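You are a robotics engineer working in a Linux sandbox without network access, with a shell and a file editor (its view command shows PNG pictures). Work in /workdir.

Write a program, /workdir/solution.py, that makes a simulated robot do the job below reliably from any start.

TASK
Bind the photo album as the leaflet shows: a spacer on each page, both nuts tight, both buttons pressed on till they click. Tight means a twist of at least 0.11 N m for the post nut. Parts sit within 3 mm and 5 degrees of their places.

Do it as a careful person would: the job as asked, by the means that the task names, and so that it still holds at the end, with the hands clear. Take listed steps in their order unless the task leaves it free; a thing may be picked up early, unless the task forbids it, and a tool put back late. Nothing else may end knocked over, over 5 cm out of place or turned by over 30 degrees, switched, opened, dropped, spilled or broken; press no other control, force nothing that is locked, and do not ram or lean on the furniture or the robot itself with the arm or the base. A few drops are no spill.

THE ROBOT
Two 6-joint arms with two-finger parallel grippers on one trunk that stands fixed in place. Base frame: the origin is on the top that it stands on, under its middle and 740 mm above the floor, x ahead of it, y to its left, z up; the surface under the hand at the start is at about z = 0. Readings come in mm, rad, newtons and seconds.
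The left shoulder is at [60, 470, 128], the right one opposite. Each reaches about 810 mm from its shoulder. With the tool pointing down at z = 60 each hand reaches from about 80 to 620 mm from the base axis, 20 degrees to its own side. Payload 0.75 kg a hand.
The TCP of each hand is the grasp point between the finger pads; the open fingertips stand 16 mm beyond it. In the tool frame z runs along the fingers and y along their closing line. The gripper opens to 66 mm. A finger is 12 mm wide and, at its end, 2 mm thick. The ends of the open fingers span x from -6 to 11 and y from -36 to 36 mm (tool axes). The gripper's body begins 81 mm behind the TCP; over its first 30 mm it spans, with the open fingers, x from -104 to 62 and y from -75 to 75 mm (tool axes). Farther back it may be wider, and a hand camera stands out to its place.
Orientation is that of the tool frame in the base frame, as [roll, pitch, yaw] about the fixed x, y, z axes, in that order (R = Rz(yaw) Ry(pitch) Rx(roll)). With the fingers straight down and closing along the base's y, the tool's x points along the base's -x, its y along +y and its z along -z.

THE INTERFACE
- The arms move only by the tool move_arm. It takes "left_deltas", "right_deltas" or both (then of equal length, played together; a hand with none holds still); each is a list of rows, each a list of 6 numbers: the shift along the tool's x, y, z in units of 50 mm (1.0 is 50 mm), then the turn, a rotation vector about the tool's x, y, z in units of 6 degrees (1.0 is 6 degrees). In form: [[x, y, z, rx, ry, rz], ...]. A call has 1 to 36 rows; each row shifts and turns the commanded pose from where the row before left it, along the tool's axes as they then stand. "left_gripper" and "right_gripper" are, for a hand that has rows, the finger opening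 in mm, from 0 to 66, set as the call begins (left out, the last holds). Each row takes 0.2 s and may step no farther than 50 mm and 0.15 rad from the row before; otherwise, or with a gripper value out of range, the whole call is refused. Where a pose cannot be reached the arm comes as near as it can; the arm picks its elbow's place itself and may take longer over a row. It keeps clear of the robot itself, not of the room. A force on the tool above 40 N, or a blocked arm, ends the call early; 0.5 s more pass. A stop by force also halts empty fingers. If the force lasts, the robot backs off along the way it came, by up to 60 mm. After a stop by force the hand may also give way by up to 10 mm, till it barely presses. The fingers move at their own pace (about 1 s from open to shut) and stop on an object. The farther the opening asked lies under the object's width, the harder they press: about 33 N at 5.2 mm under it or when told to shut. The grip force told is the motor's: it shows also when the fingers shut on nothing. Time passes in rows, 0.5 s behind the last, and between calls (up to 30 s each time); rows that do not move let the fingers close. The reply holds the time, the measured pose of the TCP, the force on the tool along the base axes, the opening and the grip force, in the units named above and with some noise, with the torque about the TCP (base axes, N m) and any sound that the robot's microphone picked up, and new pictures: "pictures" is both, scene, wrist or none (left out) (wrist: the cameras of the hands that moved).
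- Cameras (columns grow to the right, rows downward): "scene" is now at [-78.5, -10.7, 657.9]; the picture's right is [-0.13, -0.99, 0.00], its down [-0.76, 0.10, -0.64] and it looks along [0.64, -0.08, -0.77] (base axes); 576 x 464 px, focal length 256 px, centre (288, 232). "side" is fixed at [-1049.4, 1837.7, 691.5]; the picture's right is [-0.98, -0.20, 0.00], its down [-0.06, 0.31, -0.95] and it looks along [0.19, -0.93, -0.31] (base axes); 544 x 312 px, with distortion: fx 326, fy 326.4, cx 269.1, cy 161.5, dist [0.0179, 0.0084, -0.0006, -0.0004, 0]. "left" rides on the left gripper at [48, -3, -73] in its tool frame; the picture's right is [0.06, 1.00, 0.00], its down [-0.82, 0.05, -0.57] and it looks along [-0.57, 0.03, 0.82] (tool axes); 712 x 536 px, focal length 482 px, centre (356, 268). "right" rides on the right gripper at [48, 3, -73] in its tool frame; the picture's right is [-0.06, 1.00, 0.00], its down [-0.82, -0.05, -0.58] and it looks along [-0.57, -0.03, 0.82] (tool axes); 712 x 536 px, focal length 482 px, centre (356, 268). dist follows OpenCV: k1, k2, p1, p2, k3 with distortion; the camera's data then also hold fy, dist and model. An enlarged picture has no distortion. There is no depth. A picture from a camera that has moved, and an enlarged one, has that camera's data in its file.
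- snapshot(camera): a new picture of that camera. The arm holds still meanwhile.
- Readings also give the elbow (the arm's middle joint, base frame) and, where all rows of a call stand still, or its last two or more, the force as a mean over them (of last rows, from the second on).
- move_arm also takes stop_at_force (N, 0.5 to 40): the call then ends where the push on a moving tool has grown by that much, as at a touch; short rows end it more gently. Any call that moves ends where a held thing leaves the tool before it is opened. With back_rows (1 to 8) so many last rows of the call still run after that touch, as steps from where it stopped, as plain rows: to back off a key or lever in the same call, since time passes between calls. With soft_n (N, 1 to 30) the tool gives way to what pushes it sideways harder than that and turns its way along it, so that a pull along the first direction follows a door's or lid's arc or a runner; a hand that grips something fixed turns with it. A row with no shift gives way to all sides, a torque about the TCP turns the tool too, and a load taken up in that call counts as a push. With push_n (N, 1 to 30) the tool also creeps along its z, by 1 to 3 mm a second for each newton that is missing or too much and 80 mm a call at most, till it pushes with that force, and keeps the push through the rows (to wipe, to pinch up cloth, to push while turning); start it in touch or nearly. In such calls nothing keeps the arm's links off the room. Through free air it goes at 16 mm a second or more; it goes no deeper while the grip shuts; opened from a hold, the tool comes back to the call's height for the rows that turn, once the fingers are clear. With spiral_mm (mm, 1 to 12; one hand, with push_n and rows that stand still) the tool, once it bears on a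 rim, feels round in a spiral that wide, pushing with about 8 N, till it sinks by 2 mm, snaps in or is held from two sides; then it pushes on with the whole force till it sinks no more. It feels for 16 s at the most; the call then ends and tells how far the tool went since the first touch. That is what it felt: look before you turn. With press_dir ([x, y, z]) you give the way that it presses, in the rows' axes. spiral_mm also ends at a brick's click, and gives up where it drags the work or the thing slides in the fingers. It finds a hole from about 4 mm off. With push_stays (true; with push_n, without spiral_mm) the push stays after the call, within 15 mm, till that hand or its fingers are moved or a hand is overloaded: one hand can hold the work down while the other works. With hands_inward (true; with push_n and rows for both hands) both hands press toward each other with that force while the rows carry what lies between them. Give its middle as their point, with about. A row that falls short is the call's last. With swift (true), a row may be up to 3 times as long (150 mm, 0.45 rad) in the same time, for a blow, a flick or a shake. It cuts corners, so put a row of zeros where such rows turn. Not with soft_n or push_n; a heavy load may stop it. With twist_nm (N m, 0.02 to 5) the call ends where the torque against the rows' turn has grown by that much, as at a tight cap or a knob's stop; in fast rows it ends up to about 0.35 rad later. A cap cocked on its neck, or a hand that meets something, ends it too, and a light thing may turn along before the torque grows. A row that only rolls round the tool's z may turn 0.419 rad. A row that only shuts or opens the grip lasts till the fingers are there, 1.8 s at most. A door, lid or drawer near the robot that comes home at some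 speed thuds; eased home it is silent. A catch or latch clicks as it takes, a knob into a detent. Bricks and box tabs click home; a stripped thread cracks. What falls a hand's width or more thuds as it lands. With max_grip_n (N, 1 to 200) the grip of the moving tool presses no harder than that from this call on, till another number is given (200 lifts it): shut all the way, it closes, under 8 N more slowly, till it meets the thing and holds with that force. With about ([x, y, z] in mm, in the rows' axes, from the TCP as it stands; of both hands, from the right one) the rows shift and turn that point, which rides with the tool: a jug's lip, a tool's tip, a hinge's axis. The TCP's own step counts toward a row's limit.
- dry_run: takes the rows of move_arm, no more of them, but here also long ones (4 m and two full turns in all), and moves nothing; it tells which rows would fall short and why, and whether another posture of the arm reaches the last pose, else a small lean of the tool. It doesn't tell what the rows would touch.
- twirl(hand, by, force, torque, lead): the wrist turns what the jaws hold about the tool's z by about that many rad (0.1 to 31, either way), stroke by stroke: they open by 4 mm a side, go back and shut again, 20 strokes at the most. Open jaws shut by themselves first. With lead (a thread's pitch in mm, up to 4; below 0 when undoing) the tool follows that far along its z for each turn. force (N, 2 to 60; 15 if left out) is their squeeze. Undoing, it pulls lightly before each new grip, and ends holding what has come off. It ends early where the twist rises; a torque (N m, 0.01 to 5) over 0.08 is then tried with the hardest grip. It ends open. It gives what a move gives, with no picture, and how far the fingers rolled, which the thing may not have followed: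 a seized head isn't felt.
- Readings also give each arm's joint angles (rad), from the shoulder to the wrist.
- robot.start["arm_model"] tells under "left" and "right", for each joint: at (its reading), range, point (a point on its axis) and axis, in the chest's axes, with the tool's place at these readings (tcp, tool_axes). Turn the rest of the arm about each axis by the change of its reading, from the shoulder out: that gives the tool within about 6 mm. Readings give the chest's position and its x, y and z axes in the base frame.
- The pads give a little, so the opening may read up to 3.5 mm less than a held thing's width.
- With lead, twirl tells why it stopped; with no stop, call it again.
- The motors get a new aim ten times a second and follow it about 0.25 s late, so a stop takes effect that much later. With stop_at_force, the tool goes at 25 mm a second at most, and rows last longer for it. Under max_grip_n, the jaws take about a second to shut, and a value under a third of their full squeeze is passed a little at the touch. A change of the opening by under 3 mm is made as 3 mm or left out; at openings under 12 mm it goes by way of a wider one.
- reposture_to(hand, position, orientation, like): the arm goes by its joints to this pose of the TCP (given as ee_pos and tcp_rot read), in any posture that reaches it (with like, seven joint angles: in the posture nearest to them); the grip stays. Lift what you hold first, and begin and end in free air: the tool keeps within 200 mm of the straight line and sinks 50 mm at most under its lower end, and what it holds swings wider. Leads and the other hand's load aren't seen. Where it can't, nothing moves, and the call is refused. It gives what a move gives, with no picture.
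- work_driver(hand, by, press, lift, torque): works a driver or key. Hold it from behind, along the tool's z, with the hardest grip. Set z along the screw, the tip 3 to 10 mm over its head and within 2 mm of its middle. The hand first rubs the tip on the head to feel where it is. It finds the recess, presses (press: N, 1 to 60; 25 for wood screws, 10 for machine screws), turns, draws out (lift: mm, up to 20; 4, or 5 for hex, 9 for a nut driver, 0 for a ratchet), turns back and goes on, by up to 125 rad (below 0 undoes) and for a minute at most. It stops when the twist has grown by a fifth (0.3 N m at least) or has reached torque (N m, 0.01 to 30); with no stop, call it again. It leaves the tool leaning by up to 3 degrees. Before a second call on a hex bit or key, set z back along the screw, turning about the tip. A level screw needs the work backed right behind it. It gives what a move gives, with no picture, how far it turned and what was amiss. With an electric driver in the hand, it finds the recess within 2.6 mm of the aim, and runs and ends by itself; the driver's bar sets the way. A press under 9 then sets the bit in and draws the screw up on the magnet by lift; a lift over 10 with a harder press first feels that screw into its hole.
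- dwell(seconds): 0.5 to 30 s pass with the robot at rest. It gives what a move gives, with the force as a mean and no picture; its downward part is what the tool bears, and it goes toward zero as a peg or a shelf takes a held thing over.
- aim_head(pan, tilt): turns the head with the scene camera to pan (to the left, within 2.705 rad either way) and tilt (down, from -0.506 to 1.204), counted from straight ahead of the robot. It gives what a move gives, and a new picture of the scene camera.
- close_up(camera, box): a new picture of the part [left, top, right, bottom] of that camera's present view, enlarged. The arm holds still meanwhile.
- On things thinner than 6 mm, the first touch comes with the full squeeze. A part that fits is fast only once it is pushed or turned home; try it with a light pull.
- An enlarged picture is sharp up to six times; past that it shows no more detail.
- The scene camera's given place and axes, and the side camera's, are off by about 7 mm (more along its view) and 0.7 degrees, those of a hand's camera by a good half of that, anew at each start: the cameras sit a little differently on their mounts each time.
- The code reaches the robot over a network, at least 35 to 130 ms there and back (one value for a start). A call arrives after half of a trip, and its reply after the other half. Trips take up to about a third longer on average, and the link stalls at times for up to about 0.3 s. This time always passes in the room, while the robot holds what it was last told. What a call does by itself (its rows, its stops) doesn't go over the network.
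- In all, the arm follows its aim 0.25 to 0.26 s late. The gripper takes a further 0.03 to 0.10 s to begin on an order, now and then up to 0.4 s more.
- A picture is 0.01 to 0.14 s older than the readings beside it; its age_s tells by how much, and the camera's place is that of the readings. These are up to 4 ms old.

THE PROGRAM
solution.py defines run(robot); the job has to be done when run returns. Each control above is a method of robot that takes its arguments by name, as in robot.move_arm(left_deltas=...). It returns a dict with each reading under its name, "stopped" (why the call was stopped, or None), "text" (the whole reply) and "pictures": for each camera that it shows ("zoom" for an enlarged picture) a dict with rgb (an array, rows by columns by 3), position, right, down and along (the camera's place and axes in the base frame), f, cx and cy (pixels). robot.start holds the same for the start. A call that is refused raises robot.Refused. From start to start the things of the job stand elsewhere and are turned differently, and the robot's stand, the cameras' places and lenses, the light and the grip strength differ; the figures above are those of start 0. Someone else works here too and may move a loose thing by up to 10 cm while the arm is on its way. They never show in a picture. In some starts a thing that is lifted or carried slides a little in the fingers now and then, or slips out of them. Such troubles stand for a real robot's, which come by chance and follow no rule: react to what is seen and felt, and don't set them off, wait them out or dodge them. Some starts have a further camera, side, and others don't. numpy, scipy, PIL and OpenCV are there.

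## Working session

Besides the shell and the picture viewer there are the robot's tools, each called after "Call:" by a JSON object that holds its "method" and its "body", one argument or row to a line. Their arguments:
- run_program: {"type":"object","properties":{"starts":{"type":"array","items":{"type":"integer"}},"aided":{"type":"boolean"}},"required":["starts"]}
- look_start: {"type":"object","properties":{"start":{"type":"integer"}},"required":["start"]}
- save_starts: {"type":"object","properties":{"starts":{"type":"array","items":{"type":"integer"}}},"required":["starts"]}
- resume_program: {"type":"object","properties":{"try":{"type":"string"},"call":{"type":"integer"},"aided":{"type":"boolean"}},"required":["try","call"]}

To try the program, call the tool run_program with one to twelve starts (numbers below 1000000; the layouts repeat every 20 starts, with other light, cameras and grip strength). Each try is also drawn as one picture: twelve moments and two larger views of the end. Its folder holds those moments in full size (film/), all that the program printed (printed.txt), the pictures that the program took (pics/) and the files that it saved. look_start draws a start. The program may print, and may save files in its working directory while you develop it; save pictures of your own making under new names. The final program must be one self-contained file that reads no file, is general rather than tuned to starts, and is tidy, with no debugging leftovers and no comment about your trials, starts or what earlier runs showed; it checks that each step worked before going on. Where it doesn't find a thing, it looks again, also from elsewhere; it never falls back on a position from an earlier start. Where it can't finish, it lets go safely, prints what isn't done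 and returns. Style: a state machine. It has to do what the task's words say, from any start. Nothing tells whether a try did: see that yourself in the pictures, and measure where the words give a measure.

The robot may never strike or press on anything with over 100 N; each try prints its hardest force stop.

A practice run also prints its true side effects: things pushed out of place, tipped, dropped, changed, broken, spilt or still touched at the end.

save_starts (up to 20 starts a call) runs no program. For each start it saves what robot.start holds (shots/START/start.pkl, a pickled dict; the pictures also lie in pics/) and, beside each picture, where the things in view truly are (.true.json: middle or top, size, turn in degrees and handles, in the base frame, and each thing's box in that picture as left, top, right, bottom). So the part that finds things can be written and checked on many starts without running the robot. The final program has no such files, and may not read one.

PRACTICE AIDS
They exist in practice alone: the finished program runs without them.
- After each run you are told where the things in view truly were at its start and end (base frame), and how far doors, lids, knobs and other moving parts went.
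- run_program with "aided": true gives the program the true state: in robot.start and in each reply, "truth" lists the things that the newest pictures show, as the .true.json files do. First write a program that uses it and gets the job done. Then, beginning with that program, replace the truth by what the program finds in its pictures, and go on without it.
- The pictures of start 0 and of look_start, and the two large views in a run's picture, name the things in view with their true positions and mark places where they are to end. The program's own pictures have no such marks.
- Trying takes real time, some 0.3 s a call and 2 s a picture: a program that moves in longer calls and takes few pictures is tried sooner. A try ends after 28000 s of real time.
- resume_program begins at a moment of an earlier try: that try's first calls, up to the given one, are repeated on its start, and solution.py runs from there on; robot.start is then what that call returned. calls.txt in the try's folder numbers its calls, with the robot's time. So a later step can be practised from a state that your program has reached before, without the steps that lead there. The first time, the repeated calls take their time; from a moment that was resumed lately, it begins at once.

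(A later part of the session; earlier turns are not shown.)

```bash
cd /workdir; mkdir -p v; python3 - <<'E'
import json,pickle
import numpy as np
from PIL import Image
for s in range(20):
    th={}
    for c in ['scene','left','right','side']:
        try: d=json.load(open(f'shots/{s}/pics/000_{c}.true.json'))
        except: continue
        for t in d['things']: th[(t['name'],tuple(t['centre']))]=t
    print('START',s,len(th), [k for k in d.keys()])
    for k in sorted(th): 
        t=th[k]; print('   ',t['name'],t['centre'],t['size'],t['yaw'],t['tilt'],t['foot_top_z'],{a:b for a,b in t.items() if a not in('name','centre','size','yaw','tilt','foot_top_z','box')} or '')
ims=[Image.open(f'shots/{s}/pics/000_scene.png') for s in range(20)]
for k in range(0,20,4):
    W=Image.new('RGB',(2*864,2*696))
    for i in range(4): W.paste(ims[k+i].resize((864,696),Image.LANCZOS),((i%2)*864,(i//2)*696))
    W.save(f'v/sc{k}.png')
E
```

```text
START 0 16 ['time_s', 'things']
    album page [262.0, -280.0, 19.0] [170.0, 58.0, 5.0] -89.0 0 [17.0, 22.0] 
    album page [270.0, 222.0, 19.0] [170.0, 58.0, 5.0] -90.0 0 [17.0, 22.0] 
    album page [352.0, -279.0, 19.0] [170.0, 58.0, 5.0] -89.0 0 [17.0, 22.0] 
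    album page [360.0, 222.0, 19.0] [170.0, 58.0, 5.0] -90.0 0 [17.0, 22.0] 
    album page [450.0, 222.0, 19.0] [170.0, 58.0, 5.0] -90.0 0 [17.0, 22.0] 
    back cover [375.0, -30.0, 39.0] [170.0, 58.0, 42.0] -90.0 0 [18.0, 60.0] 
    front cover [442.0, -278.0, 21.0] [170.0, 58.0, 10.0] -89.0 0 [17.0, 26.0] 
    post nut [163.0, 148.0, 7.0] [20.0, 20.0, 13.0] -20.0 0 [0.0, 13.0] 
    post nut [292.0, 370.0, 14.0] [20.0, 20.0, 13.0] -90.0 0 [8.0, 21.0] 
    snap button [174.0, -208.0, 6.0] [26.0, 26.0, 11.0] -5.0 0 [0.0, 11.0] 
    snap button [305.0, -477.0, 6.0] [26.0, 26.0, 11.0] -11.0 5 [-1.0, 13.0] 
    spacer strip [398.0, -395.0, 18.0] [170.0, 14.0, 3.0] 1.0 0 [17.0, 20.0] 
    spacer strip [399.0, -437.0, 18.0] [170.0, 14.0, 3.0] 1.0 0 [17.0, 20.0] 
    spacer strip [405.0, 332.0, 18.0] [170.0, 14.0, 3.0] 0.0 0 [17.0, 20.0] 
    spacer strip [405.0, 362.0, 18.0] [170.0, 14.0, 3.0] 0.0 0 [17.0, 20.0] 
    spacer strip [405.0, 392.0, 18.0] [170.0, 14.0, 3.0] 0.0 0 [17.0, 20.0] 
START 1 16 ['time_s', 'things']
    album page [217.0, -210.0, 19.0] [170.0, 58.0, 5.0] -87.0 0 [17.0, 22.0] 
    album page [225.0, 297.0, 19.0] [170.0, 58.0, 5.0] -90.0 0 [17.0, 22.0] 
    album page [306.0, -205.0, 19.0] [170.0, 58.0, 5.0] -87.0 0 [17.0, 22.0] 
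    album page [315.0, 297.0, 19.0] [170.0, 58.0, 5.0] -90.0 0 [17.0, 22.0] 
    album page [405.0, 298.0, 19.0] [170.0, 58.0, 5.0] -90.0 0 [17.0, 22.0] 
    back cover [325.0, 20.0, 39.0] [170.0, 58.0, 42.0] -90.0 0 [18.0, 60.0] 
    front cover [396.0, -200.0, 21.0] [170.0, 58.0, 10.0] -87.0 0 [17.0, 26.0] 
    post nut [34.0, 226.0, 7.0] [20.0, 20.0, 13.0] 50.0 0 [0.0, 13.0] 
    post nut [246.0, 445.0, 14.0] [20.0, 20.0, 13.0] -90.0 0 [8.0, 21.0] 
    snap button [60.0, -181.0, 6.0] [26.0, 26.0, 11.0] 9.0 0 [0.0, 11.0] 
    snap button [248.0, -348.0, 13.0] [26.0, 26.0, 11.0] -87.0 0 [8.0, 19.0] 
    spacer strip [357.0, -319.0, 18.0] [170.0, 14.0, 3.0] 3.0 0 [17.0, 20.0] 
    spacer strip [359.0, 407.0, 18.0] [170.0, 14.0, 3.0] 0.0 0 [17.0, 20.0] 
    spacer strip [359.0, 437.0, 18.0] [170.0, 14.0, 3.0] 0.0 0 [17.0, 20.0] 
    spacer strip [359.0, 467.0, 18.0] [170.0, 14.0, 3.0] 0.0 0 [17.0, 20.0] 
    spacer strip [360.0, -361.0, 18.0] [170.0, 14.0, 3.0] 3.0 0 [17.0, 20.0] 
START 2 16 ['time_s', 'things']
    album page [266.0, -275.0, 19.0] [170.0, 58.0, 5.0] -87.0 0 [17.0, 22.0] 
    album page [273.0, 196.0, 19.0] [170.0, 58.0, 5.0] -91.0 0 [17.0, 22.0] 
    album page [356.0, -270.0, 19.0] [170.0, 58.0, 5.0] -87.0 0 [17.0, 22.0] 
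    album page [363.0, 194.0, 19.0] [170.0, 58.0, 5.0] -91.0 0 [17.0, 22.0] 
    album page [453.0, 192.0, 19.0] [170.0, 58.0, 5.0] -91.0 0 [17.0, 22.0] 
    back cover [375.0, -30.0, 39.0] [170.0, 58.0, 42.0] -90.0 0 [18.0, 60.0] 
    front cover [446.0, -266.0, 21.0] [170.0, 58.0, 10.0] -87.0 0 [17.0, 26.0] 
    post nut [211.0, 342.0, 7.0] [20.0, 20.0, 13.0] -84.0 0 [0.0, 13.0] 
    post nut [298.0, 344.0, 14.0] [20.0, 20.0, 13.0] -91.0 0 [8.0, 21.0] 
    snap button [132.0, -256.0, 6.0] [26.0, 26.0, 11.0] 1.0 0 [0.0, 11.0] 
    snap button [297.0, -413.0, 13.0] [26.0, 26.0, 11.0] -87.0 0 [8.0, 19.0] 
    spacer strip [406.0, -384.0, 18.0] [170.0, 14.0, 3.0] 3.0 0 [17.0, 20.0] 
    spacer strip [408.0, -426.0, 18.0] [170.0, 14.0, 3.0] 3.0 0 [17.0, 20.0] 
    spacer strip [410.0, 303.0, 18.0] [170.0, 14.0, 3.0] -1.0 0 [17.0, 20.0] 
    spacer strip [411.0, 333.0, 18.0] [170.0, 14.0, 3.0] -1.0 0 [17.0, 20.0] 
    spacer strip [412.0, 363.0, 18.0] [170.0, 14.0, 3.0] -1.0 0 [17.0, 20.0] 
START 3 16 ['time_s', 'things']
    album page [253.0, -292.0, 19.0] [170.0, 58.0, 5.0] -82.0 0 [17.0, 22.0] 
    album page [270.0, 222.0, 19.0] [170.0, 58.0, 5.0] -90.0 0 [17.0, 22.0] 
    album page [342.0, -280.0, 19.0] [170.0, 58.0, 5.0] -82.0 0 [17.0, 22.0] 
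    album page [360.0, 222.0, 19.0] [170.0, 58.0, 5.0] -90.0 0 [17.0, 22.0] 
    album page [450.0, 222.0, 19.0] [170.0, 58.0, 5.0] -90.0 0 [17.0, 22.0] 
    back cover [375.0, -30.0, 39.0] [170.0, 58.0, 42.0] -90.0 0 [18.0, 60.0] 
    front cover [432.0, -268.0, 21.0] [170.0, 58.0, 10.0] -82.0 0 [17.0, 26.0] 
    post nut [78.0, 307.0, 7.0] [20.0, 20.0, 13.0] -131.0 0 [0.0, 13.0] 
    post nut [292.0, 370.0, 14.0] [20.0, 20.0, 13.0] -90.0 0 [8.0, 21.0] 
    snap button [107.0, -334.0, 6.0] [26.0, 26.0, 11.0] -99.0 0 [0.0, 11.0] 
    snap button [329.0, -479.0, 9.0] [26.0, 26.0, 11.0] -34.0 30 [-5.0, 23.0] 
    spacer strip [402.0, -389.0, 18.0] [170.0, 14.0, 3.0] 8.0 0 [17.0, 20.0] 
    spacer strip [405.0, 332.0, 18.0] [170.0, 14.0, 3.0] 0.0 0 [17.0, 20.0] 
    spacer strip [405.0, 362.0, 18.0] [170.0, 14.0, 3.0] 0.0 0 [17.0, 20.0] 
    spacer strip [405.0, 392.0, 18.0] [170.0, 14.0, 3.0] 0.0 0 [17.0, 20.0] 
    spacer strip [408.0, -430.0, 18.0] [170.0, 14.0, 3.0] 8.0 0 [17.0, 20.0] 
START 4 16 ['time_s', 'things']
    album page [275.0, -253.0, 19.0] [170.0, 58.0, 5.0] -92.0 0 [17.0, 22.0] 
    album page [276.0, 216.0, 19.0] [170.0, 58.0, 5.0] -90.0 0 [17.0, 22.0] 
    album page [365.0, -256.0, 19.0] [170.0, 58.0, 5.0] -92.0 0 [17.0, 22.0] 
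    album page [366.0, 215.0, 19.0] [170.0, 58.0, 5.0] -90.0 0 [17.0, 22.0] 
    album page [456.0, 215.0, 19.0] [170.0, 58.0, 5.0] -90.0 0 [17.0, 22.0] 
    back cover [375.0, -30.0, 39.0] [170.0, 58.0, 42.0] -90.0 0 [18.0, 60.0] 
    front cover [455.0, -259.0, 21.0] [170.0, 58.0, 10.0] -92.0 0 [17.0, 26.0] 
    post nut [238.0, 400.0, 14.0] [20.0, 20.0, 13.0] 38.0 0 [8.0, 21.0] 
    post nut [299.0, 363.0, 14.0] [20.0, 20.0, 13.0] -90.0 0 [8.0, 21.0] 
    snap button [153.0, -308.0, 6.0] [26.0, 26.0, 11.0] -175.0 0 [0.0, 11.0] 
    snap button [294.0, -394.0, 13.0] [26.0, 26.0, 11.0] -92.0 0 [8.0, 19.0] 
    spacer strip [405.0, -415.0, 18.0] [170.0, 14.0, 3.0] -2.0 0 [17.0, 20.0] 
    spacer strip [406.0, -373.0, 18.0] [170.0, 14.0, 3.0] -2.0 0 [17.0, 20.0] 
    spacer strip [412.0, 325.0, 18.0] [170.0, 14.0, 3.0] 0.0 0 [17.0, 20.0] 
    spacer strip [412.0, 355.0, 18.0] [170.0, 14.0, 3.0] 0.0 0 [17.0, 20.0] 
    spacer strip [412.0, 385.0, 18.0] [170.0, 14.0, 3.0] 0.0 0 [17.0, 20.0] 
START 5 16 ['time_s', 'things']
    album page [259.0, -296.0, 19.0] [170.0, 58.0, 5.0] -84.0 0 [17.0, 22.0] 
    album page [266.0, 246.0, 19.0] [170.0, 58.0, 5.0] -93.0 0 [17.0, 22.0] 
    album page [349.0, -288.0, 19.0] [170.0, 58.0, 5.0] -84.0 0 [17.0, 22.0] 
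    album page [356.0, 242.0, 19.0] [170.0, 58.0, 5.0] -93.0 0 [17.0, 22.0] 
    album page [446.0, 237.0, 19.0] [170.0, 58.0, 5.0] -93.0 0 [17.0, 22.0] 
    back cover [375.0, -30.0, 39.0] [170.0, 58.0, 42.0] -90.0 0 [18.0, 60.0] 
    front cover [438.0, -279.0, 21.0] [170.0, 58.0, 10.0] -84.0 0 [17.0, 26.0] 
    post nut [171.0, 341.0, 7.0] [20.0, 20.0, 13.0] 114.0 0 [0.0, 13.0] 
    post nut [296.0, 393.0, 14.0] [20.0, 20.0, 13.0] -93.0 0 [8.0, 21.0] 
    snap button [248.0, -468.0, 13.0] [26.0, 26.0, 11.0] 96.0 0 [8.0, 19.0] 
    snap button [297.0, -433.0, 13.0] [26.0, 26.0, 11.0] -84.0 0 [8.0, 19.0] 
    spacer strip [405.0, -399.0, 18.0] [170.0, 14.0, 3.0] 6.0 0 [17.0, 20.0] 
    spacer strip [407.0, 349.0, 18.0] [170.0, 14.0, 3.0] -3.0 0 [17.0, 20.0] 
    spacer strip [408.0, 379.0, 18.0] [170.0, 14.0, 3.0] -3.0 0 [17.0, 20.0] 
    spacer strip [409.0, -441.0, 18.0] [170.0, 14.0, 3.0] 6.0 0 [17.0, 20.0] 
    spacer strip [410.0, 409.0, 18.0] [170.0, 14.0, 3.0] -3.0 0 [17.0, 20.0] 
START 6 16 ['time_s', 'things']
    album page [215.0, -264.0, 19.0] [170.0, 58.0, 5.0] -86.0 0 [17.0, 22.0] 
    album page [220.0, 272.0, 19.0] [170.0, 58.0, 5.0] -90.0 0 [17.0, 22.0] 
    album page [305.0, -258.0, 19.0] [170.0, 58.0, 5.0] -86.0 0 [17.0, 22.0] 
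    album page [310.0, 272.0, 19.0] [170.0, 58.0, 5.0] -90.0 0 [17.0, 22.0] 
    album page [400.0, 272.0, 19.0] [170.0, 58.0, 5.0] -90.0 0 [17.0, 22.0] 
    back cover [325.0, 20.0, 39.0] [170.0, 58.0, 42.0] -90.0 0 [18.0, 60.0] 
    front cover [395.0, -253.0, 21.0] [170.0, 58.0, 10.0] -86.0 0 [17.0, 26.0] 
    post nut [158.0, 366.0, 7.0] [20.0, 20.0, 13.0] 56.0 0 [0.0, 13.0] 
    post nut [243.0, 443.0, 14.0] [20.0, 20.0, 13.0] 73.0 0 [8.0, 21.0] 
    snap button [108.0, -173.0, 6.0] [26.0, 26.0, 11.0] 85.0 0 [0.0, 11.0] 
    snap button [248.0, -402.0, 13.0] [26.0, 26.0, 11.0] -86.0 0 [8.0, 19.0] 
    spacer strip [355.0, 382.0, 18.0] [170.0, 14.0, 3.0] 0.0 0 [17.0, 20.0] 
    spacer strip [355.0, 412.0, 18.0] [170.0, 14.0, 3.0] 0.0 0 [17.0, 20.0] 
    spacer strip [355.0, 442.0, 18.0] [170.0, 14.0, 3.0] 0.0 0 [17.0, 20.0] 
    spacer strip [357.0, -371.0, 18.0] [170.0, 14.0, 3.0] 4.0 0 [17.0, 20.0] 
    spacer strip [360.0, -413.0, 18.0] [170.0, 14.0, 3.0] 4.0 0 [17.0, 20.0] 
START 7 16 ['time_s', 'things']
    album page [270.0, -282.0, 19.0] [170.0, 58.0, 5.0] -90.0 0 [17.0, 22.0] 
    album page [276.0, 196.0, 19.0] [170.0, 58.0, 5.0] -89.0 0 [17.0, 22.0] 
    album page [360.0, -282.0, 19.0] [170.0, 58.0, 5.0] -90.0 0 [17.0, 22.0] 
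    album page [366.0, 198.0, 19.0] [170.0, 58.0, 5.0] -89.0 0 [17.0, 22.0] 
    album page [456.0, 200.0, 19.0] [170.0, 58.0, 5.0] -89.0 0 [17.0, 22.0] 
    back cover [375.0, -30.0, 39.0] [170.0, 58.0, 42.0] -90.0 0 [18.0, 60.0] 
    front cover [450.0, -282.0, 21.0] [170.0, 58.0, 10.0] -90.0 0 [17.0, 26.0] 
    post nut [160.0, 230.0, 7.0] [20.0, 20.0, 13.0] -76.0 0 [0.0, 13.0] 
    post nut [295.0, 344.0, 14.0] [20.0, 20.0, 13.0] -89.0 0 [8.0, 21.0] 
    snap button [179.0, -365.0, 6.0] [26.0, 26.0, 11.0] 100.0 0 [0.0, 11.0] 
    snap button [294.0, -422.0, 13.0] [26.0, 26.0, 11.0] -90.0 0 [8.0, 19.0] 
    spacer strip [405.0, -440.0, 18.0] [170.0, 14.0, 3.0] 0.0 0 [17.0, 20.0] 
    spacer strip [405.0, -398.0, 18.0] [170.0, 14.0, 3.0] 0.0 0 [17.0, 20.0] 
    spacer strip [407.0, 369.0, 18.0] [170.0, 14.0, 3.0] 1.0 0 [17.0, 20.0] 
    spacer strip [408.0, 339.0, 18.0] [170.0, 14.0, 3.0] 1.0 0 [17.0, 20.0] 
    spacer strip [409.0, 309.0, 18.0] [170.0, 14.0, 3.0] 1.0 0 [17.0, 20.0] 
START 8 16 ['time_s', 'things']
    album page [260.0, -239.0, 19.0] [170.0, 58.0, 5.0] -87.0 0 [17.0, 22.0] 
    album page [274.0, 260.0, 19.0] [170.0, 58.0, 5.0] -89.0 0 [17.0, 22.0] 
    album page [350.0, -235.0, 19.0] [170.0, 58.0, 5.0] -87.0 0 [17.0, 22.0] 
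    album page [364.0, 262.0, 19.0] [170.0, 58.0, 5.0] -89.0 0 [17.0, 22.0] 
    album page [454.0, 264.0, 19.0] [170.0, 58.0, 5.0] -89.0 0 [17.0, 22.0] 
    back cover [375.0, 20.0, 39.0] [170.0, 58.0, 42.0] -90.0 0 [18.0, 60.0] 
    front cover [440.0, -230.0, 21.0] [170.0, 58.0, 10.0] -87.0 0 [17.0, 26.0] 
    post nut [216.0, 279.0, 9.0] [20.0, 20.0, 13.0] 17.0 47 [-4.0, 22.0] 
    post nut [293.0, 409.0, 14.0] [20.0, 20.0, 13.0] -89.0 0 [8.0, 21.0] 
    snap button [52.0, -165.0, 6.0] [26.0, 26.0, 11.0] 67.0 0 [0.0, 11.0] 
    snap button [290.0, -433.0, 10.0] [26.0, 26.0, 11.0] 106.0 35 [-4.0, 23.0] 
    spacer strip [401.0, -348.0, 18.0] [170.0, 14.0, 3.0] 3.0 0 [17.0, 20.0] 
    spacer strip [403.0, -390.0, 18.0] [170.0, 14.0, 3.0] 3.0 0 [17.0, 20.0] 
    spacer strip [405.0, 433.0, 18.0] [170.0, 14.0, 3.0] 1.0 0 [17.0, 20.0] 
    spacer strip [406.0, 403.0, 18.0] [170.0, 14.0, 3.0] 1.0 0 [17.0, 20.0] 
    spacer strip [407.0, 373.0, 18.0] [170.0, 14.0, 3.0] 1.0 0 [17.0, 20.0] 
START 9 16 ['time_s', 'things']
    album page [270.0, -282.0, 19.0] [170.0, 58.0, 5.0] -90.0 0 [17.0, 22.0] 
    album page [273.0, 236.0, 19.0] [170.0, 58.0, 5.0] -92.0 0 [17.0, 22.0] 
    album page [360.0, -282.0, 19.0] [170.0, 58.0, 5.0] -90.0 0 [17.0, 22.0] 
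    album page [363.0, 234.0, 19.0] [170.0, 58.0, 5.0] -92.0 0 [17.0, 22.0] 
    album page [453.0, 231.0, 19.0] [170.0, 58.0, 5.0] -92.0 0 [17.0, 22.0] 
    back cover [375.0, -30.0, 39.0] [170.0, 58.0, 42.0] -90.0 0 [18.0, 60.0] 
    front cover [450.0, -282.0, 21.0] [170.0, 58.0, 10.0] -90.0 0 [17.0, 26.0] 
    post nut [123.0, 307.0, 7.0] [20.0, 20.0, 13.0] 36.0 0 [0.0, 13.0] 
    post nut [298.0, 350.0, 14.0] [20.0, 20.0, 13.0] 138.0 0 [8.0, 21.0] 
    snap button [201.0, -196.0, 6.0] [26.0, 26.0, 11.0] -5.0 0 [0.0, 11.0] 
    snap button [294.0, -422.0, 13.0] [26.0, 26.0, 11.0] -90.0 0 [8.0, 19.0] 
    spacer strip [405.0, -440.0, 18.0] [170.0, 14.0, 3.0] 0.0 0 [17.0, 20.0] 
    spacer strip [405.0, -398.0, 18.0] [170.0, 14.0, 3.0] 0.0 0 [17.0, 20.0] 
    spacer strip [411.0, 342.0, 18.0] [170.0, 14.0, 3.0] -2.0 0 [17.0, 20.0] 
    spacer strip [412.0, 372.0, 18.0] [170.0, 14.0, 3.0] -2.0 0 [17.0, 20.0] 
    spacer strip [413.0, 402.0, 18.0] [170.0, 14.0, 3.0] -2.0 0 [17.0, 20.0] 
START 10 16 ['time_s', 'things']
    album page [270.0, -255.0, 19.0] [170.0, 58.0, 5.0] -88.0 0 [17.0, 22.0] 
    album page [274.0, 241.0, 19.0] [170.0, 58.0, 5.0] -90.0 0 [17.0, 22.0] 
    album page [360.0, -252.0, 19.0] [170.0, 58.0, 5.0] -88.0 0 [17.0, 22.0] 
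    album page [364.0, 242.0, 19.0] [170.0, 58.0, 5.0] -90.0 0 [17.0, 22.0] 
    album page [454.0, 242.0, 19.0] [170.0, 58.0, 5.0] -90.0 0 [17.0, 22.0] 
    back cover [375.0, 20.0, 39.0] [170.0, 58.0, 42.0] -90.0 0 [18.0, 60.0] 
    front cover [450.0, -250.0, 21.0] [170.0, 58.0, 10.0] -88.0 0 [17.0, 26.0] 
    post nut [290.0, 425.0, 14.0] [20.0, 20.0, 13.0] 146.0 0 [8.0, 21.0] 
    post nut [295.0, 389.0, 14.0] [20.0, 20.0, 13.0] -90.0 0 [8.0, 21.0] 
    snap button [55.0, -287.0, 6.0] [26.0, 26.0, 11.0] 64.0 0 [0.0, 11.0] 
    snap button [298.0, -394.0, 13.0] [26.0, 26.0, 11.0] -88.0 0 [8.0, 19.0] 
    spacer strip [408.0, -367.0, 18.0] [170.0, 14.0, 3.0] 2.0 0 [17.0, 20.0] 
    spacer strip [408.0, 352.0, 18.0] [170.0, 14.0, 3.0] 0.0 0 [17.0, 20.0] 
    spacer strip [408.0, 382.0, 18.0] [170.0, 14.0, 3.0] 0.0 0 [17.0, 20.0] 
    spacer strip [408.0, 412.0, 18.0] [170.0, 14.0, 3.0] 0.0 0 [17.0, 20.0] 
    spacer strip [409.0, -409.0, 18.0] [170.0, 14.0, 3.0] 2.0 0 [17.0, 20.0] 
START 11 16 ['time_s', 'things']
    album page [266.0, -288.0, 19.0] [170.0, 58.0, 5.0] -92.0 0 [17.0, 22.0] 
    album page [274.0, 225.0, 19.0] [170.0, 58.0, 5.0] -91.0 0 [17.0, 22.0] 
    album page [355.0, -291.0, 19.0] [170.0, 58.0, 5.0] -92.0 0 [17.0, 22.0] 
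    album page [364.0, 224.0, 19.0] [170.0, 58.0, 5.0] -91.0 0 [17.0, 22.0] 
    album page [454.0, 223.0, 19.0] [170.0, 58.0, 5.0] -91.0 0 [17.0, 22.0] 
    back cover [375.0, -30.0, 39.0] [170.0, 58.0, 42.0] -90.0 0 [18.0, 60.0] 
    front cover [445.0, -294.0, 21.0] [170.0, 58.0, 10.0] -92.0 0 [17.0, 26.0] 
    post nut [120.0, 154.0, 7.0] [20.0, 20.0, 13.0] 151.0 0 [0.0, 13.0] 
    post nut [298.0, 373.0, 14.0] [20.0, 20.0, 13.0] -91.0 0 [8.0, 21.0] 
    snap button [115.0, -267.0, 6.0] [26.0, 26.0, 11.0] 78.0 0 [0.0, 11.0] 
    snap button [331.0, -485.0, 10.0] [26.0, 26.0, 11.0] 169.0 56 [-5.0, 26.0] 
    spacer strip [396.0, -450.0, 18.0] [170.0, 14.0, 3.0] -2.0 0 [17.0, 20.0] 
    spacer strip [397.0, -408.0, 18.0] [170.0, 14.0, 3.0] -2.0 0 [17.0, 20.0] 
    spacer strip [410.0, 333.0, 18.0] [170.0, 14.0, 3.0] -1.0 0 [17.0, 20.0] 
    spacer strip [411.0, 363.0, 18.0] [170.0, 14.0, 3.0] -1.0 0 [17.0, 20.0] 
    spacer strip [411.0, 393.0, 18.0] [170.0, 14.0, 3.0] -1.0 0 [17.0, 20.0] 
START 12 16 ['time_s', 'things']
    album page [267.0, 211.0, 19.0] [170.0, 58.0, 5.0] -93.0 0 [17.0, 22.0] 
    album page [270.0, -282.0, 19.0] [170.0, 58.0, 5.0] -90.0 0 [17.0, 22.0] 
    album page [357.0, 207.0, 19.0] [170.0, 58.0, 5.0] -93.0 0 [17.0, 22.0] 
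    album page [360.0, -282.0, 19.0] [170.0, 58.0, 5.0] -90.0 0 [17.0, 22.0] 
    album page [447.0, 202.0, 19.0] [170.0, 58.0, 5.0] -93.0 0 [17.0, 22.0] 
    front cover [450.0, -282.0, 21.0] [170.0, 58.0, 10.0] -90.0 0 [17.0, 26.0] 
    post nut [224.0, 336.0, 14.0] [20.0, 20.0, 13.0] -51.0 0 [8.0, 21.0] 
    post nut [296.0, 358.0, 14.0] [20.0, 20.0, 13.0] -93.0 0 [8.0, 21.0] 
    right page board [360.0, -330.0, 8.0] [280.0, 280.0, 16.0] -90.0 0 [0.0, 17.0] 
    snap button [120.0, -223.0, 6.0] [26.0, 26.0, 11.0] -178.0 0 [0.0, 11.0] 
    snap button [312.0, -479.0, 6.0] [26.0, 26.0, 11.0] -26.0 5 [-1.0, 13.0] 
    spacer strip [405.0, -440.0, 18.0] [170.0, 14.0, 3.0] 0.0 0 [17.0, 20.0] 
    spacer strip [405.0, -398.0, 18.0] [170.0, 14.0, 3.0] 0.0 0 [17.0, 20.0] 
    spacer strip [407.0, 314.0, 18.0] [170.0, 14.0, 3.0] -3.0 0 [17.0, 20.0] 
    spacer strip [409.0, 344.0, 18.0] [170.0, 14.0, 3.0] -3.0 0 [17.0, 20.0] 
    spacer strip [410.0, 374.0, 18.0] [170.0, 14.0, 3.0] -3.0 0 [17.0, 20.0] 
START 13 16 ['time_s', 'things']
    album page [260.0, -253.0, 19.0] [170.0, 58.0, 5.0] -91.0 0 [17.0, 22.0] 
    album page [276.0, 214.0, 19.0] [170.0, 58.0, 5.0] -90.0 0 [17.0, 22.0] 
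    album page [350.0, -254.0, 19.0] [170.0, 58.0, 5.0] -91.0 0 [17.0, 22.0] 
    album page [366.0, 215.0, 19.0] [170.0, 58.0, 5.0] -90.0 0 [17.0, 22.0] 
    album page [456.0, 215.0, 19.0] [170.0, 58.0, 5.0] -90.0 0 [17.0, 22.0] 
    back cover [375.0, -30.0, 39.0] [170.0, 58.0, 42.0] -90.0 0 [18.0, 60.0] 
    front cover [440.0, -255.0, 21.0] [170.0, 58.0, 10.0] -91.0 0 [17.0, 26.0] 
    post nut [216.0, 276.0, 8.0] [20.0, 20.0, 13.0] -85.0 14 [-1.0, 17.0] 
    post nut [297.0, 362.0, 14.0] [20.0, 20.0, 13.0] -90.0 0 [8.0, 21.0] 
    snap button [115.0, -254.0, 6.0] [26.0, 26.0, 11.0] 108.0 0 [0.0, 11.0] 
    snap button [392.0, -478.0, 6.0] [26.0, 26.0, 11.0] -62.0 0 [0.0, 11.0] 
    spacer strip [392.0, -413.0, 18.0] [170.0, 14.0, 3.0] -1.0 0 [17.0, 20.0] 
    spacer strip [393.0, -371.0, 18.0] [170.0, 14.0, 3.0] -1.0 0 [17.0, 20.0] 
    spacer strip [409.0, 385.0, 18.0] [170.0, 14.0, 3.0] 0.0 0 [17.0, 20.0] 
    spacer strip [410.0, 325.0, 18.0] [170.0, 14.0, 3.0] 0.0 0 [17.0, 20.0] 
    spacer strip [410.0, 355.0, 18.0] [170.0, 14.0, 3.0] 0.0 0 [17.0, 20.0] 
START 14 16 ['time_s', 'things']
    album page [265.0, 212.0, 19.0] [170.0, 58.0, 5.0] -92.0 0 [17.0, 22.0] 
    album page [270.0, -282.0, 19.0] [170.0, 58.0, 5.0] -90.0 0 [17.0, 22.0] 
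    album page [355.0, 208.0, 19.0] [170.0, 58.0, 5.0] -92.0 0 [17.0, 22.0] 
    album page [360.0, -282.0, 19.0] [170.0, 58.0, 5.0] -90.0 0 [17.0, 22.0] 
    album page [445.0, 205.0, 19.0] [170.0, 58.0, 5.0] -92.0 0 [17.0, 22.0] 
    back cover [375.0, -30.0, 39.0] [170.0, 58.0, 42.0] -90.0 0 [18.0, 60.0] 
    front cover [450.0, -282.0, 21.0] [170.0, 58.0, 10.0] -90.0 0 [17.0, 26.0] 
    post nut [166.0, 161.0, 7.0] [20.0, 20.0, 13.0] -8.0 0 [0.0, 13.0] 
    post nut [293.0, 359.0, 14.0] [20.0, 20.0, 13.0] -92.0 0 [8.0, 21.0] 
    snap button [168.0, -365.0, 6.0] [26.0, 26.0, 11.0] -74.0 0 [0.0, 11.0] 
    snap button [294.0, -422.0, 13.0] [26.0, 26.0, 11.0] -90.0 0 [8.0, 19.0] 
    spacer strip [404.0, 316.0, 18.0] [170.0, 14.0, 3.0] -2.0 0 [17.0, 20.0] 
    spacer strip [405.0, -440.0, 18.0] [170.0, 14.0, 3.0] 0.0 0 [17.0, 20.0] 
    spacer strip [405.0, -398.0, 18.0] [170.0, 14.0, 3.0] 0.0 0 [17.0, 20.0] 
    spacer strip [405.0, 346.0, 18.0] [170.0, 14.0, 3.0] -2.0 0 [17.0, 20.0] 
    spacer strip [407.0, 376.0, 18.0] [170.0, 14.0, 3.0] -2.0 0 [17.0, 20.0] 
START 15 16 ['time_s', 'things']
    album page [245.0, -297.0, 19.0] [170.0, 58.0, 5.0] -98.0 0 [17.0, 22.0] 
    album page [278.0, 225.0, 19.0] [170.0, 58.0, 5.0] -90.0 0 [17.0, 22.0] 
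    album page [334.0, -309.0, 19.0] [170.0, 58.0, 5.0] -98.0 0 [17.0, 22.0] 
    album page [368.0, 225.0, 19.0] [170.0, 58.0, 5.0] -90.0 0 [17.0, 22.0] 
    album page [458.0, 225.0, 19.0] [170.0, 58.0, 5.0] -90.0 0 [17.0, 22.0] 
    back cover [375.0, -30.0, 39.0] [170.0, 58.0, 42.0] -90.0 0 [18.0, 60.0] 
    front cover [424.0, -321.0, 21.0] [170.0, 58.0, 10.0] -98.0 0 [17.0, 26.0] 
    post nut [117.0, 207.0, 7.0] [20.0, 20.0, 13.0] 150.0 0 [0.0, 13.0] 
    post nut [300.0, 373.0, 14.0] [20.0, 20.0, 13.0] -90.0 0 [8.0, 21.0] 
    snap button [238.0, -480.0, 13.0] [26.0, 26.0, 11.0] 30.0 0 [8.0, 19.0] 
    snap button [477.0, -354.0, 9.0] [26.0, 26.0, 11.0] -106.0 32 [-3.0, 22.0] 
    spacer strip [358.0, -471.0, 18.0] [170.0, 14.0, 3.0] -8.0 0 [17.0, 20.0] 
    spacer strip [363.0, -430.0, 18.0] [170.0, 14.0, 3.0] -8.0 0 [17.0, 20.0] 
    spacer strip [413.0, 335.0, 18.0] [170.0, 14.0, 3.0] 0.0 0 [17.0, 20.0] 
    spacer strip [413.0, 365.0, 18.0] [170.0, 14.0, 3.0] 0.0 0 [17.0, 20.0] 
    spacer strip [413.0, 395.0, 18.0] [170.0, 14.0, 3.0] 0.0 0 [17.0, 20.0] 
START 16 16 ['time_s', 'things']
    album page [270.0, 222.0, 19.0] [170.0, 58.0, 5.0] -90.0 0 [17.0, 22.0] 
    album page [273.0, -256.0, 19.0] [170.0, 58.0, 5.0] -90.0 0 [17.0, 22.0] 
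    album page [360.0, 222.0, 19.0] [170.0, 58.0, 5.0] -90.0 0 [17.0, 22.0] 
    album page [363.0, -255.0, 19.0] [170.0, 58.0, 5.0] -90.0 0 [17.0, 22.0] 
    album page [450.0, 222.0, 19.0] [170.0, 58.0, 5.0] -90.0 0 [17.0, 22.0] 
    front cover [453.0, -254.0, 21.0] [170.0, 58.0, 10.0] -90.0 0 [17.0, 26.0] 
    post nut [98.0, 326.0, 7.0] [20.0, 20.0, 13.0] -103.0 0 [0.0, 13.0] 
    post nut [292.0, 370.0, 14.0] [20.0, 20.0, 13.0] -90.0 0 [8.0, 21.0] 
    right page board [363.0, -303.0, 8.0] [280.0, 280.0, 16.0] -90.0 0 [0.0, 17.0] 
    snap button [229.0, -425.0, 13.0] [26.0, 26.0, 11.0] 7.0 0 [8.0, 19.0] 
    snap button [298.0, -396.0, 13.0] [26.0, 26.0, 11.0] -90.0 0 [8.0, 19.0] 
    spacer strip [405.0, 332.0, 18.0] [170.0, 14.0, 3.0] 0.0 0 [17.0, 20.0] 
    spacer strip [405.0, 362.0, 18.0] [170.0, 14.0, 3.0] 0.0 0 [17.0, 20.0] 
    spacer strip [405.0, 392.0, 18.0] [170.0, 14.0, 3.0] 0.0 0 [17.0, 20.0] 
    spacer strip [409.0, -413.0, 18.0] [170.0, 14.0, 3.0] 0.0 0 [17.0, 20.0] 
    spacer strip [409.0, -371.0, 18.0] [170.0, 14.0, 3.0] 0.0 0 [17.0, 20.0] 
START 17 16 ['time_s', 'things']
    album page [266.0, -280.0, 19.0] [170.0, 58.0, 5.0] -93.0 0 [17.0, 22.0] 
    album page [270.0, 222.0, 19.0] [170.0, 58.0, 5.0] -90.0 0 [17.0, 22.0] 
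    album page [355.0, -284.0, 19.0] [170.0, 58.0, 5.0] -93.0 0 [17.0, 22.0] 
    album page [360.0, 222.0, 19.0] [170.0, 58.0, 5.0] -90.0 0 [17.0, 22.0] 
    album page [450.0, 222.0, 19.0] [170.0, 58.0, 5.0] -90.0 0 [17.0, 22.0] 
    back cover [375.0, -30.0, 39.0] [170.0, 58.0, 42.0] -90.0 0 [18.0, 60.0] 
    front cover [445.0, -289.0, 21.0] [170.0, 58.0, 10.0] -93.0 0 [17.0, 26.0] 
    post nut [112.0, 308.0, 7.0] [20.0, 20.0, 13.0] 123.0 0 [0.0, 13.0] 
    post nut [290.0, 419.0, 8.0] [20.0, 20.0, 13.0] -76.0 15 [-1.0, 17.0] 
    snap button [118.0, -275.0, 6.0] [26.0, 26.0, 11.0] -36.0 0 [0.0, 11.0] 
    snap button [346.0, -481.0, 9.0] [26.0, 26.0, 11.0] 75.0 29 [-3.0, 21.0] 
    spacer strip [393.0, -444.0, 18.0] [170.0, 14.0, 3.0] -3.0 0 [17.0, 20.0] 
    spacer strip [395.0, -402.0, 18.0] [170.0, 14.0, 3.0] -3.0 0 [17.0, 20.0] 
    spacer strip [405.0, 332.0, 18.0] [170.0, 14.0, 3.0] 0.0 0 [17.0, 20.0] 
    spacer strip [405.0, 362.0, 18.0] [170.0, 14.0, 3.0] 0.0 0 [17.0, 20.0] 
    spacer strip [405.0, 392.0, 18.0] [170.0, 14.0, 3.0] 0.0 0 [17.0, 20.0] 
START 18 16 ['time_s', 'things']
    album page [270.0, -282.0, 19.0] [170.0, 58.0, 5.0] -90.0 0 [17.0, 22.0] 
    album page [270.0, 222.0, 19.0] [170.0, 58.0, 5.0] -90.0 0 [17.0, 22.0] 
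    album page [360.0, -282.0, 19.0] [170.0, 58.0, 5.0] -90.0 0 [17.0, 22.0] 
    album page [360.0, 222.0, 19.0] [170.0, 58.0, 5.0] -90.0 0 [17.0, 22.0] 
    album page [450.0, 222.0, 19.0] [170.0, 58.0, 5.0] -90.0 0 [17.0, 22.0] 
    front cover [450.0, -282.0, 21.0] [170.0, 58.0, 10.0] -90.0 0 [17.0, 26.0] 
    post nut [173.0, 207.0, 7.0] [20.0, 20.0, 13.0] -127.0 0 [0.0, 13.0] 
    post nut [292.0, 370.0, 14.0] [20.0, 20.0, 13.0] -90.0 0 [8.0, 21.0] 
    right page board [360.0, -330.0, 8.0] [280.0, 280.0, 16.0] -90.0 0 [0.0, 17.0] 
    snap button [165.0, -231.0, 6.0] [26.0, 26.0, 11.0] -179.0 0 [0.0, 11.0] 
    snap button [335.0, -479.0, 6.0] [26.0, 26.0, 11.0] -57.0 5 [-1.0, 13.0] 
    spacer strip [405.0, -440.0, 18.0] [170.0, 14.0, 3.0] 0.0 0 [17.0, 20.0] 
    spacer strip [405.0, -398.0, 18.0] [170.0, 14.0, 3.0] 0.0 0 [17.0, 20.0] 
    spacer strip [405.0, 332.0, 18.0] [170.0, 14.0, 3.0] 0.0 0 [17.0, 20.0] 
    spacer strip [405.0, 362.0, 18.0] [170.0, 14.0, 3.0] 0.0 0 [17.0, 20.0] 
    spacer strip [405.0, 392.0, 18.0] [170.0, 14.0, 3.0] 0.0 0 [17.0, 20.0] 
START 19 16 ['time_s', 'things']
    album page [270.0, -282.0, 19.0] [170.0, 58.0, 5.0] -90.0 0 [17.0, 22.0] 
    album page [270.0, 222.0, 19.0] [170.0, 58.0, 5.0] -90.0 0 [17.0, 22.0] 
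    album page [360.0, -282.0, 19.0] [170.0, 58.0, 5.0] -90.0 0 [17.0, 22.0] 
    album page [360.0, 222.0, 19.0] [170.0, 58.0, 5.0] -90.0 0 [17.0, 22.0] 
    album page [450.0, 222.0, 19.0] [170.0, 58.0, 5.0] -90.0 0 [17.0, 22.0] 
    back cover [375.0, -30.0, 39.0] [170.0, 58.0, 42.0] -90.0 0 [18.0, 60.0] 
    front cover [450.0, -282.0, 21.0] [170.0, 58.0, 10.0] -90.0 0 [17.0, 26.0] 
    post nut [141.0, 203.0, 7.0] [20.0, 20.0, 13.0] -61.0 0 [0.0, 13.0] 
    post nut [293.0, 337.0, 14.0] [20.0, 20.0, 13.0] -23.0 0 [8.0, 21.0] 
    snap button [180.0, -389.0, 6.0] [26.0, 26.0, 11.0] 55.0 0 [0.0, 11.0] 
    snap button [294.0, -422.0, 13.0] [26.0, 26.0, 11.0] -90.0 0 [8.0, 19.0] 
    spacer strip [405.0, -440.0, 18.0] [170.0, 14.0, 3.0] 0.0 0 [17.0, 20.0] 
    spacer strip [405.0, -398.0, 18.0] [170.0, 14.0, 3.0] 0.0 0 [17.0, 20.0] 
    spacer strip [405.0, 332.0, 18.0] [170.0, 14.0, 3.0] 0.0 0 [17.0, 20.0] 
    spacer strip [405.0, 362.0, 18.0] [170.0, 14.0, 3.0] 0.0 0 [17.0, 20.0] 
    spacer strip [405.0, 392.0, 18.0] [170.0, 14.0, 3.0] 0.0 0 [17.0, 20.0] 
```

View /workdir/v/sc0.png

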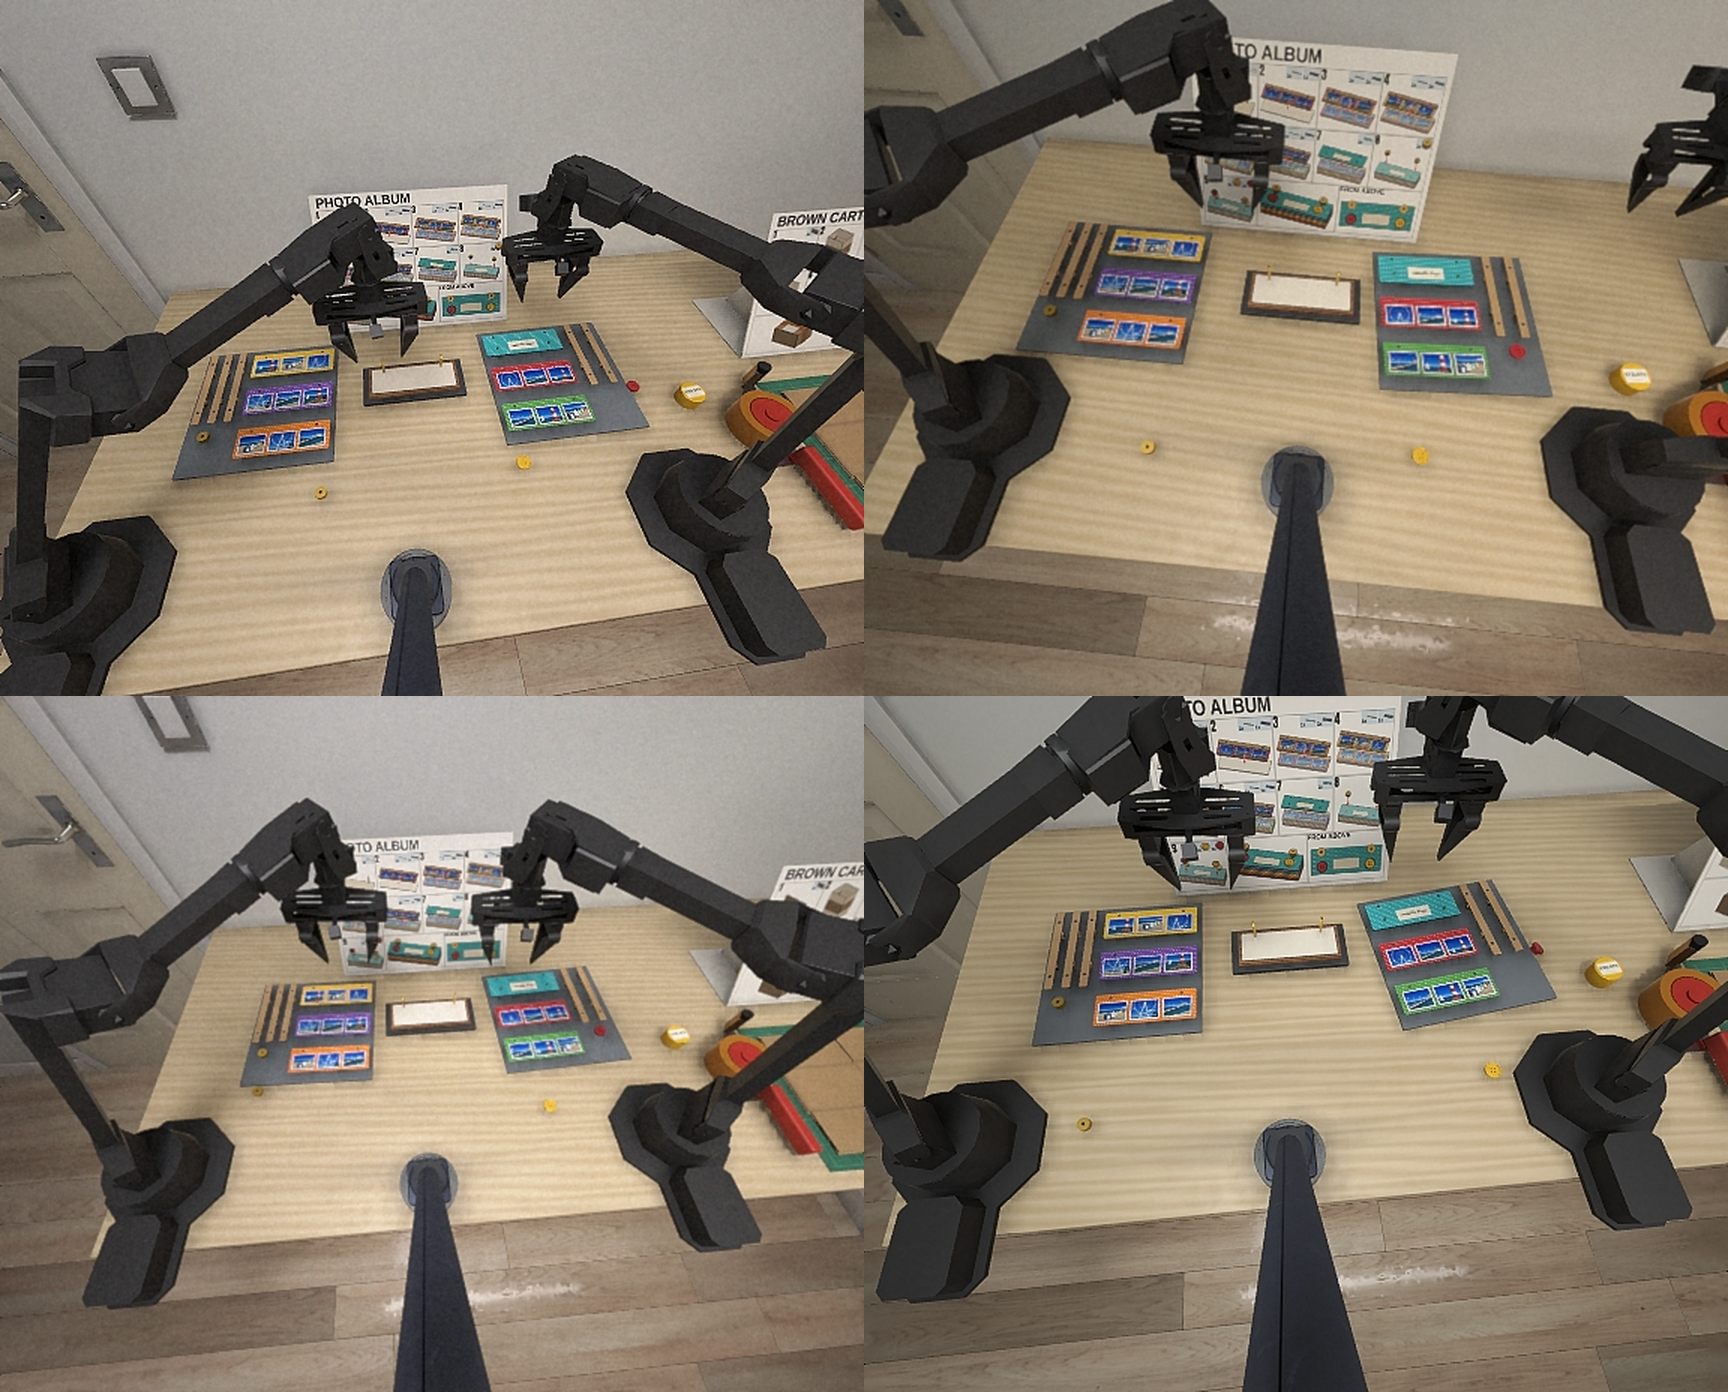

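```bash
cd /workdir; cat > solution.py <<'E'
import numpy as np
from scipy.spatial.transform import Rotation as Rot
from PIL import Image
def run(robot):
    s=robot.start
    def rows(p0,R0,p1,R1):
        d=np.array(p1)-p0; rv=Rot.from_matrix(R0.T@R1).as_rotvec()
        n=int(max(1,np.ceil(np.linalg.norm(d)/40),np.ceil(np.linalg.norm(rv)/0.13)))
        return d,rv,n
    R={h:Rot.from_euler('xyz',s[h+'_tcp_rot']).as_matrix() for h in('left','right')}
    tg={'left':[200,400,250],'right':[200,-400,250]}
    out={}
    for h in R:
        d=np.array(tg[h])-s[h+'_ee_pos']
        out[h+'_deltas']=[list(R[h].T@d/12/50)+[0,0,0]]*12
    r=robot.move_arm(**out,pictures='both')
    print(r['text'])
    r=robot.aim_head(pan=0,tilt=0.7)
    print(r['text'])
    p=r['pictures']['scene']
    def proj(X):
        v=np.array(X)-p['position']; z=v@p['along']
        return p['cx']+p['f']*(v@p['right'])/z,p['cy']+p['f']*(v@p['down'])/z
    u,v=proj([600,-20,130])
    for k,(du,dv,w) in enumerate([(0,0,90),(-35,-25,45),(35,-25,45),(-35,25,45),(35,25,45)]):
        r=robot.close_up(camera='scene',box=[int(u+du-w),int(v+dv-w*.8),int(u+du+w),int(v+dv+w*.8)])
        print(r['text']); print({a:(b if a!='rgb' else b.shape) for a,b in r['pictures']['zoom'].items()})
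    for X in ([360,280,20],[375,-30,20],[360,-330,20]):
        u,v=proj(X); w=65 if abs(X[1])>100 else 48
        r=robot.close_up(camera='scene',box=[int(u-w),int(v-w*.8),int(u+w),int(v+w*.8)])
E
```

```text
(no output)
```

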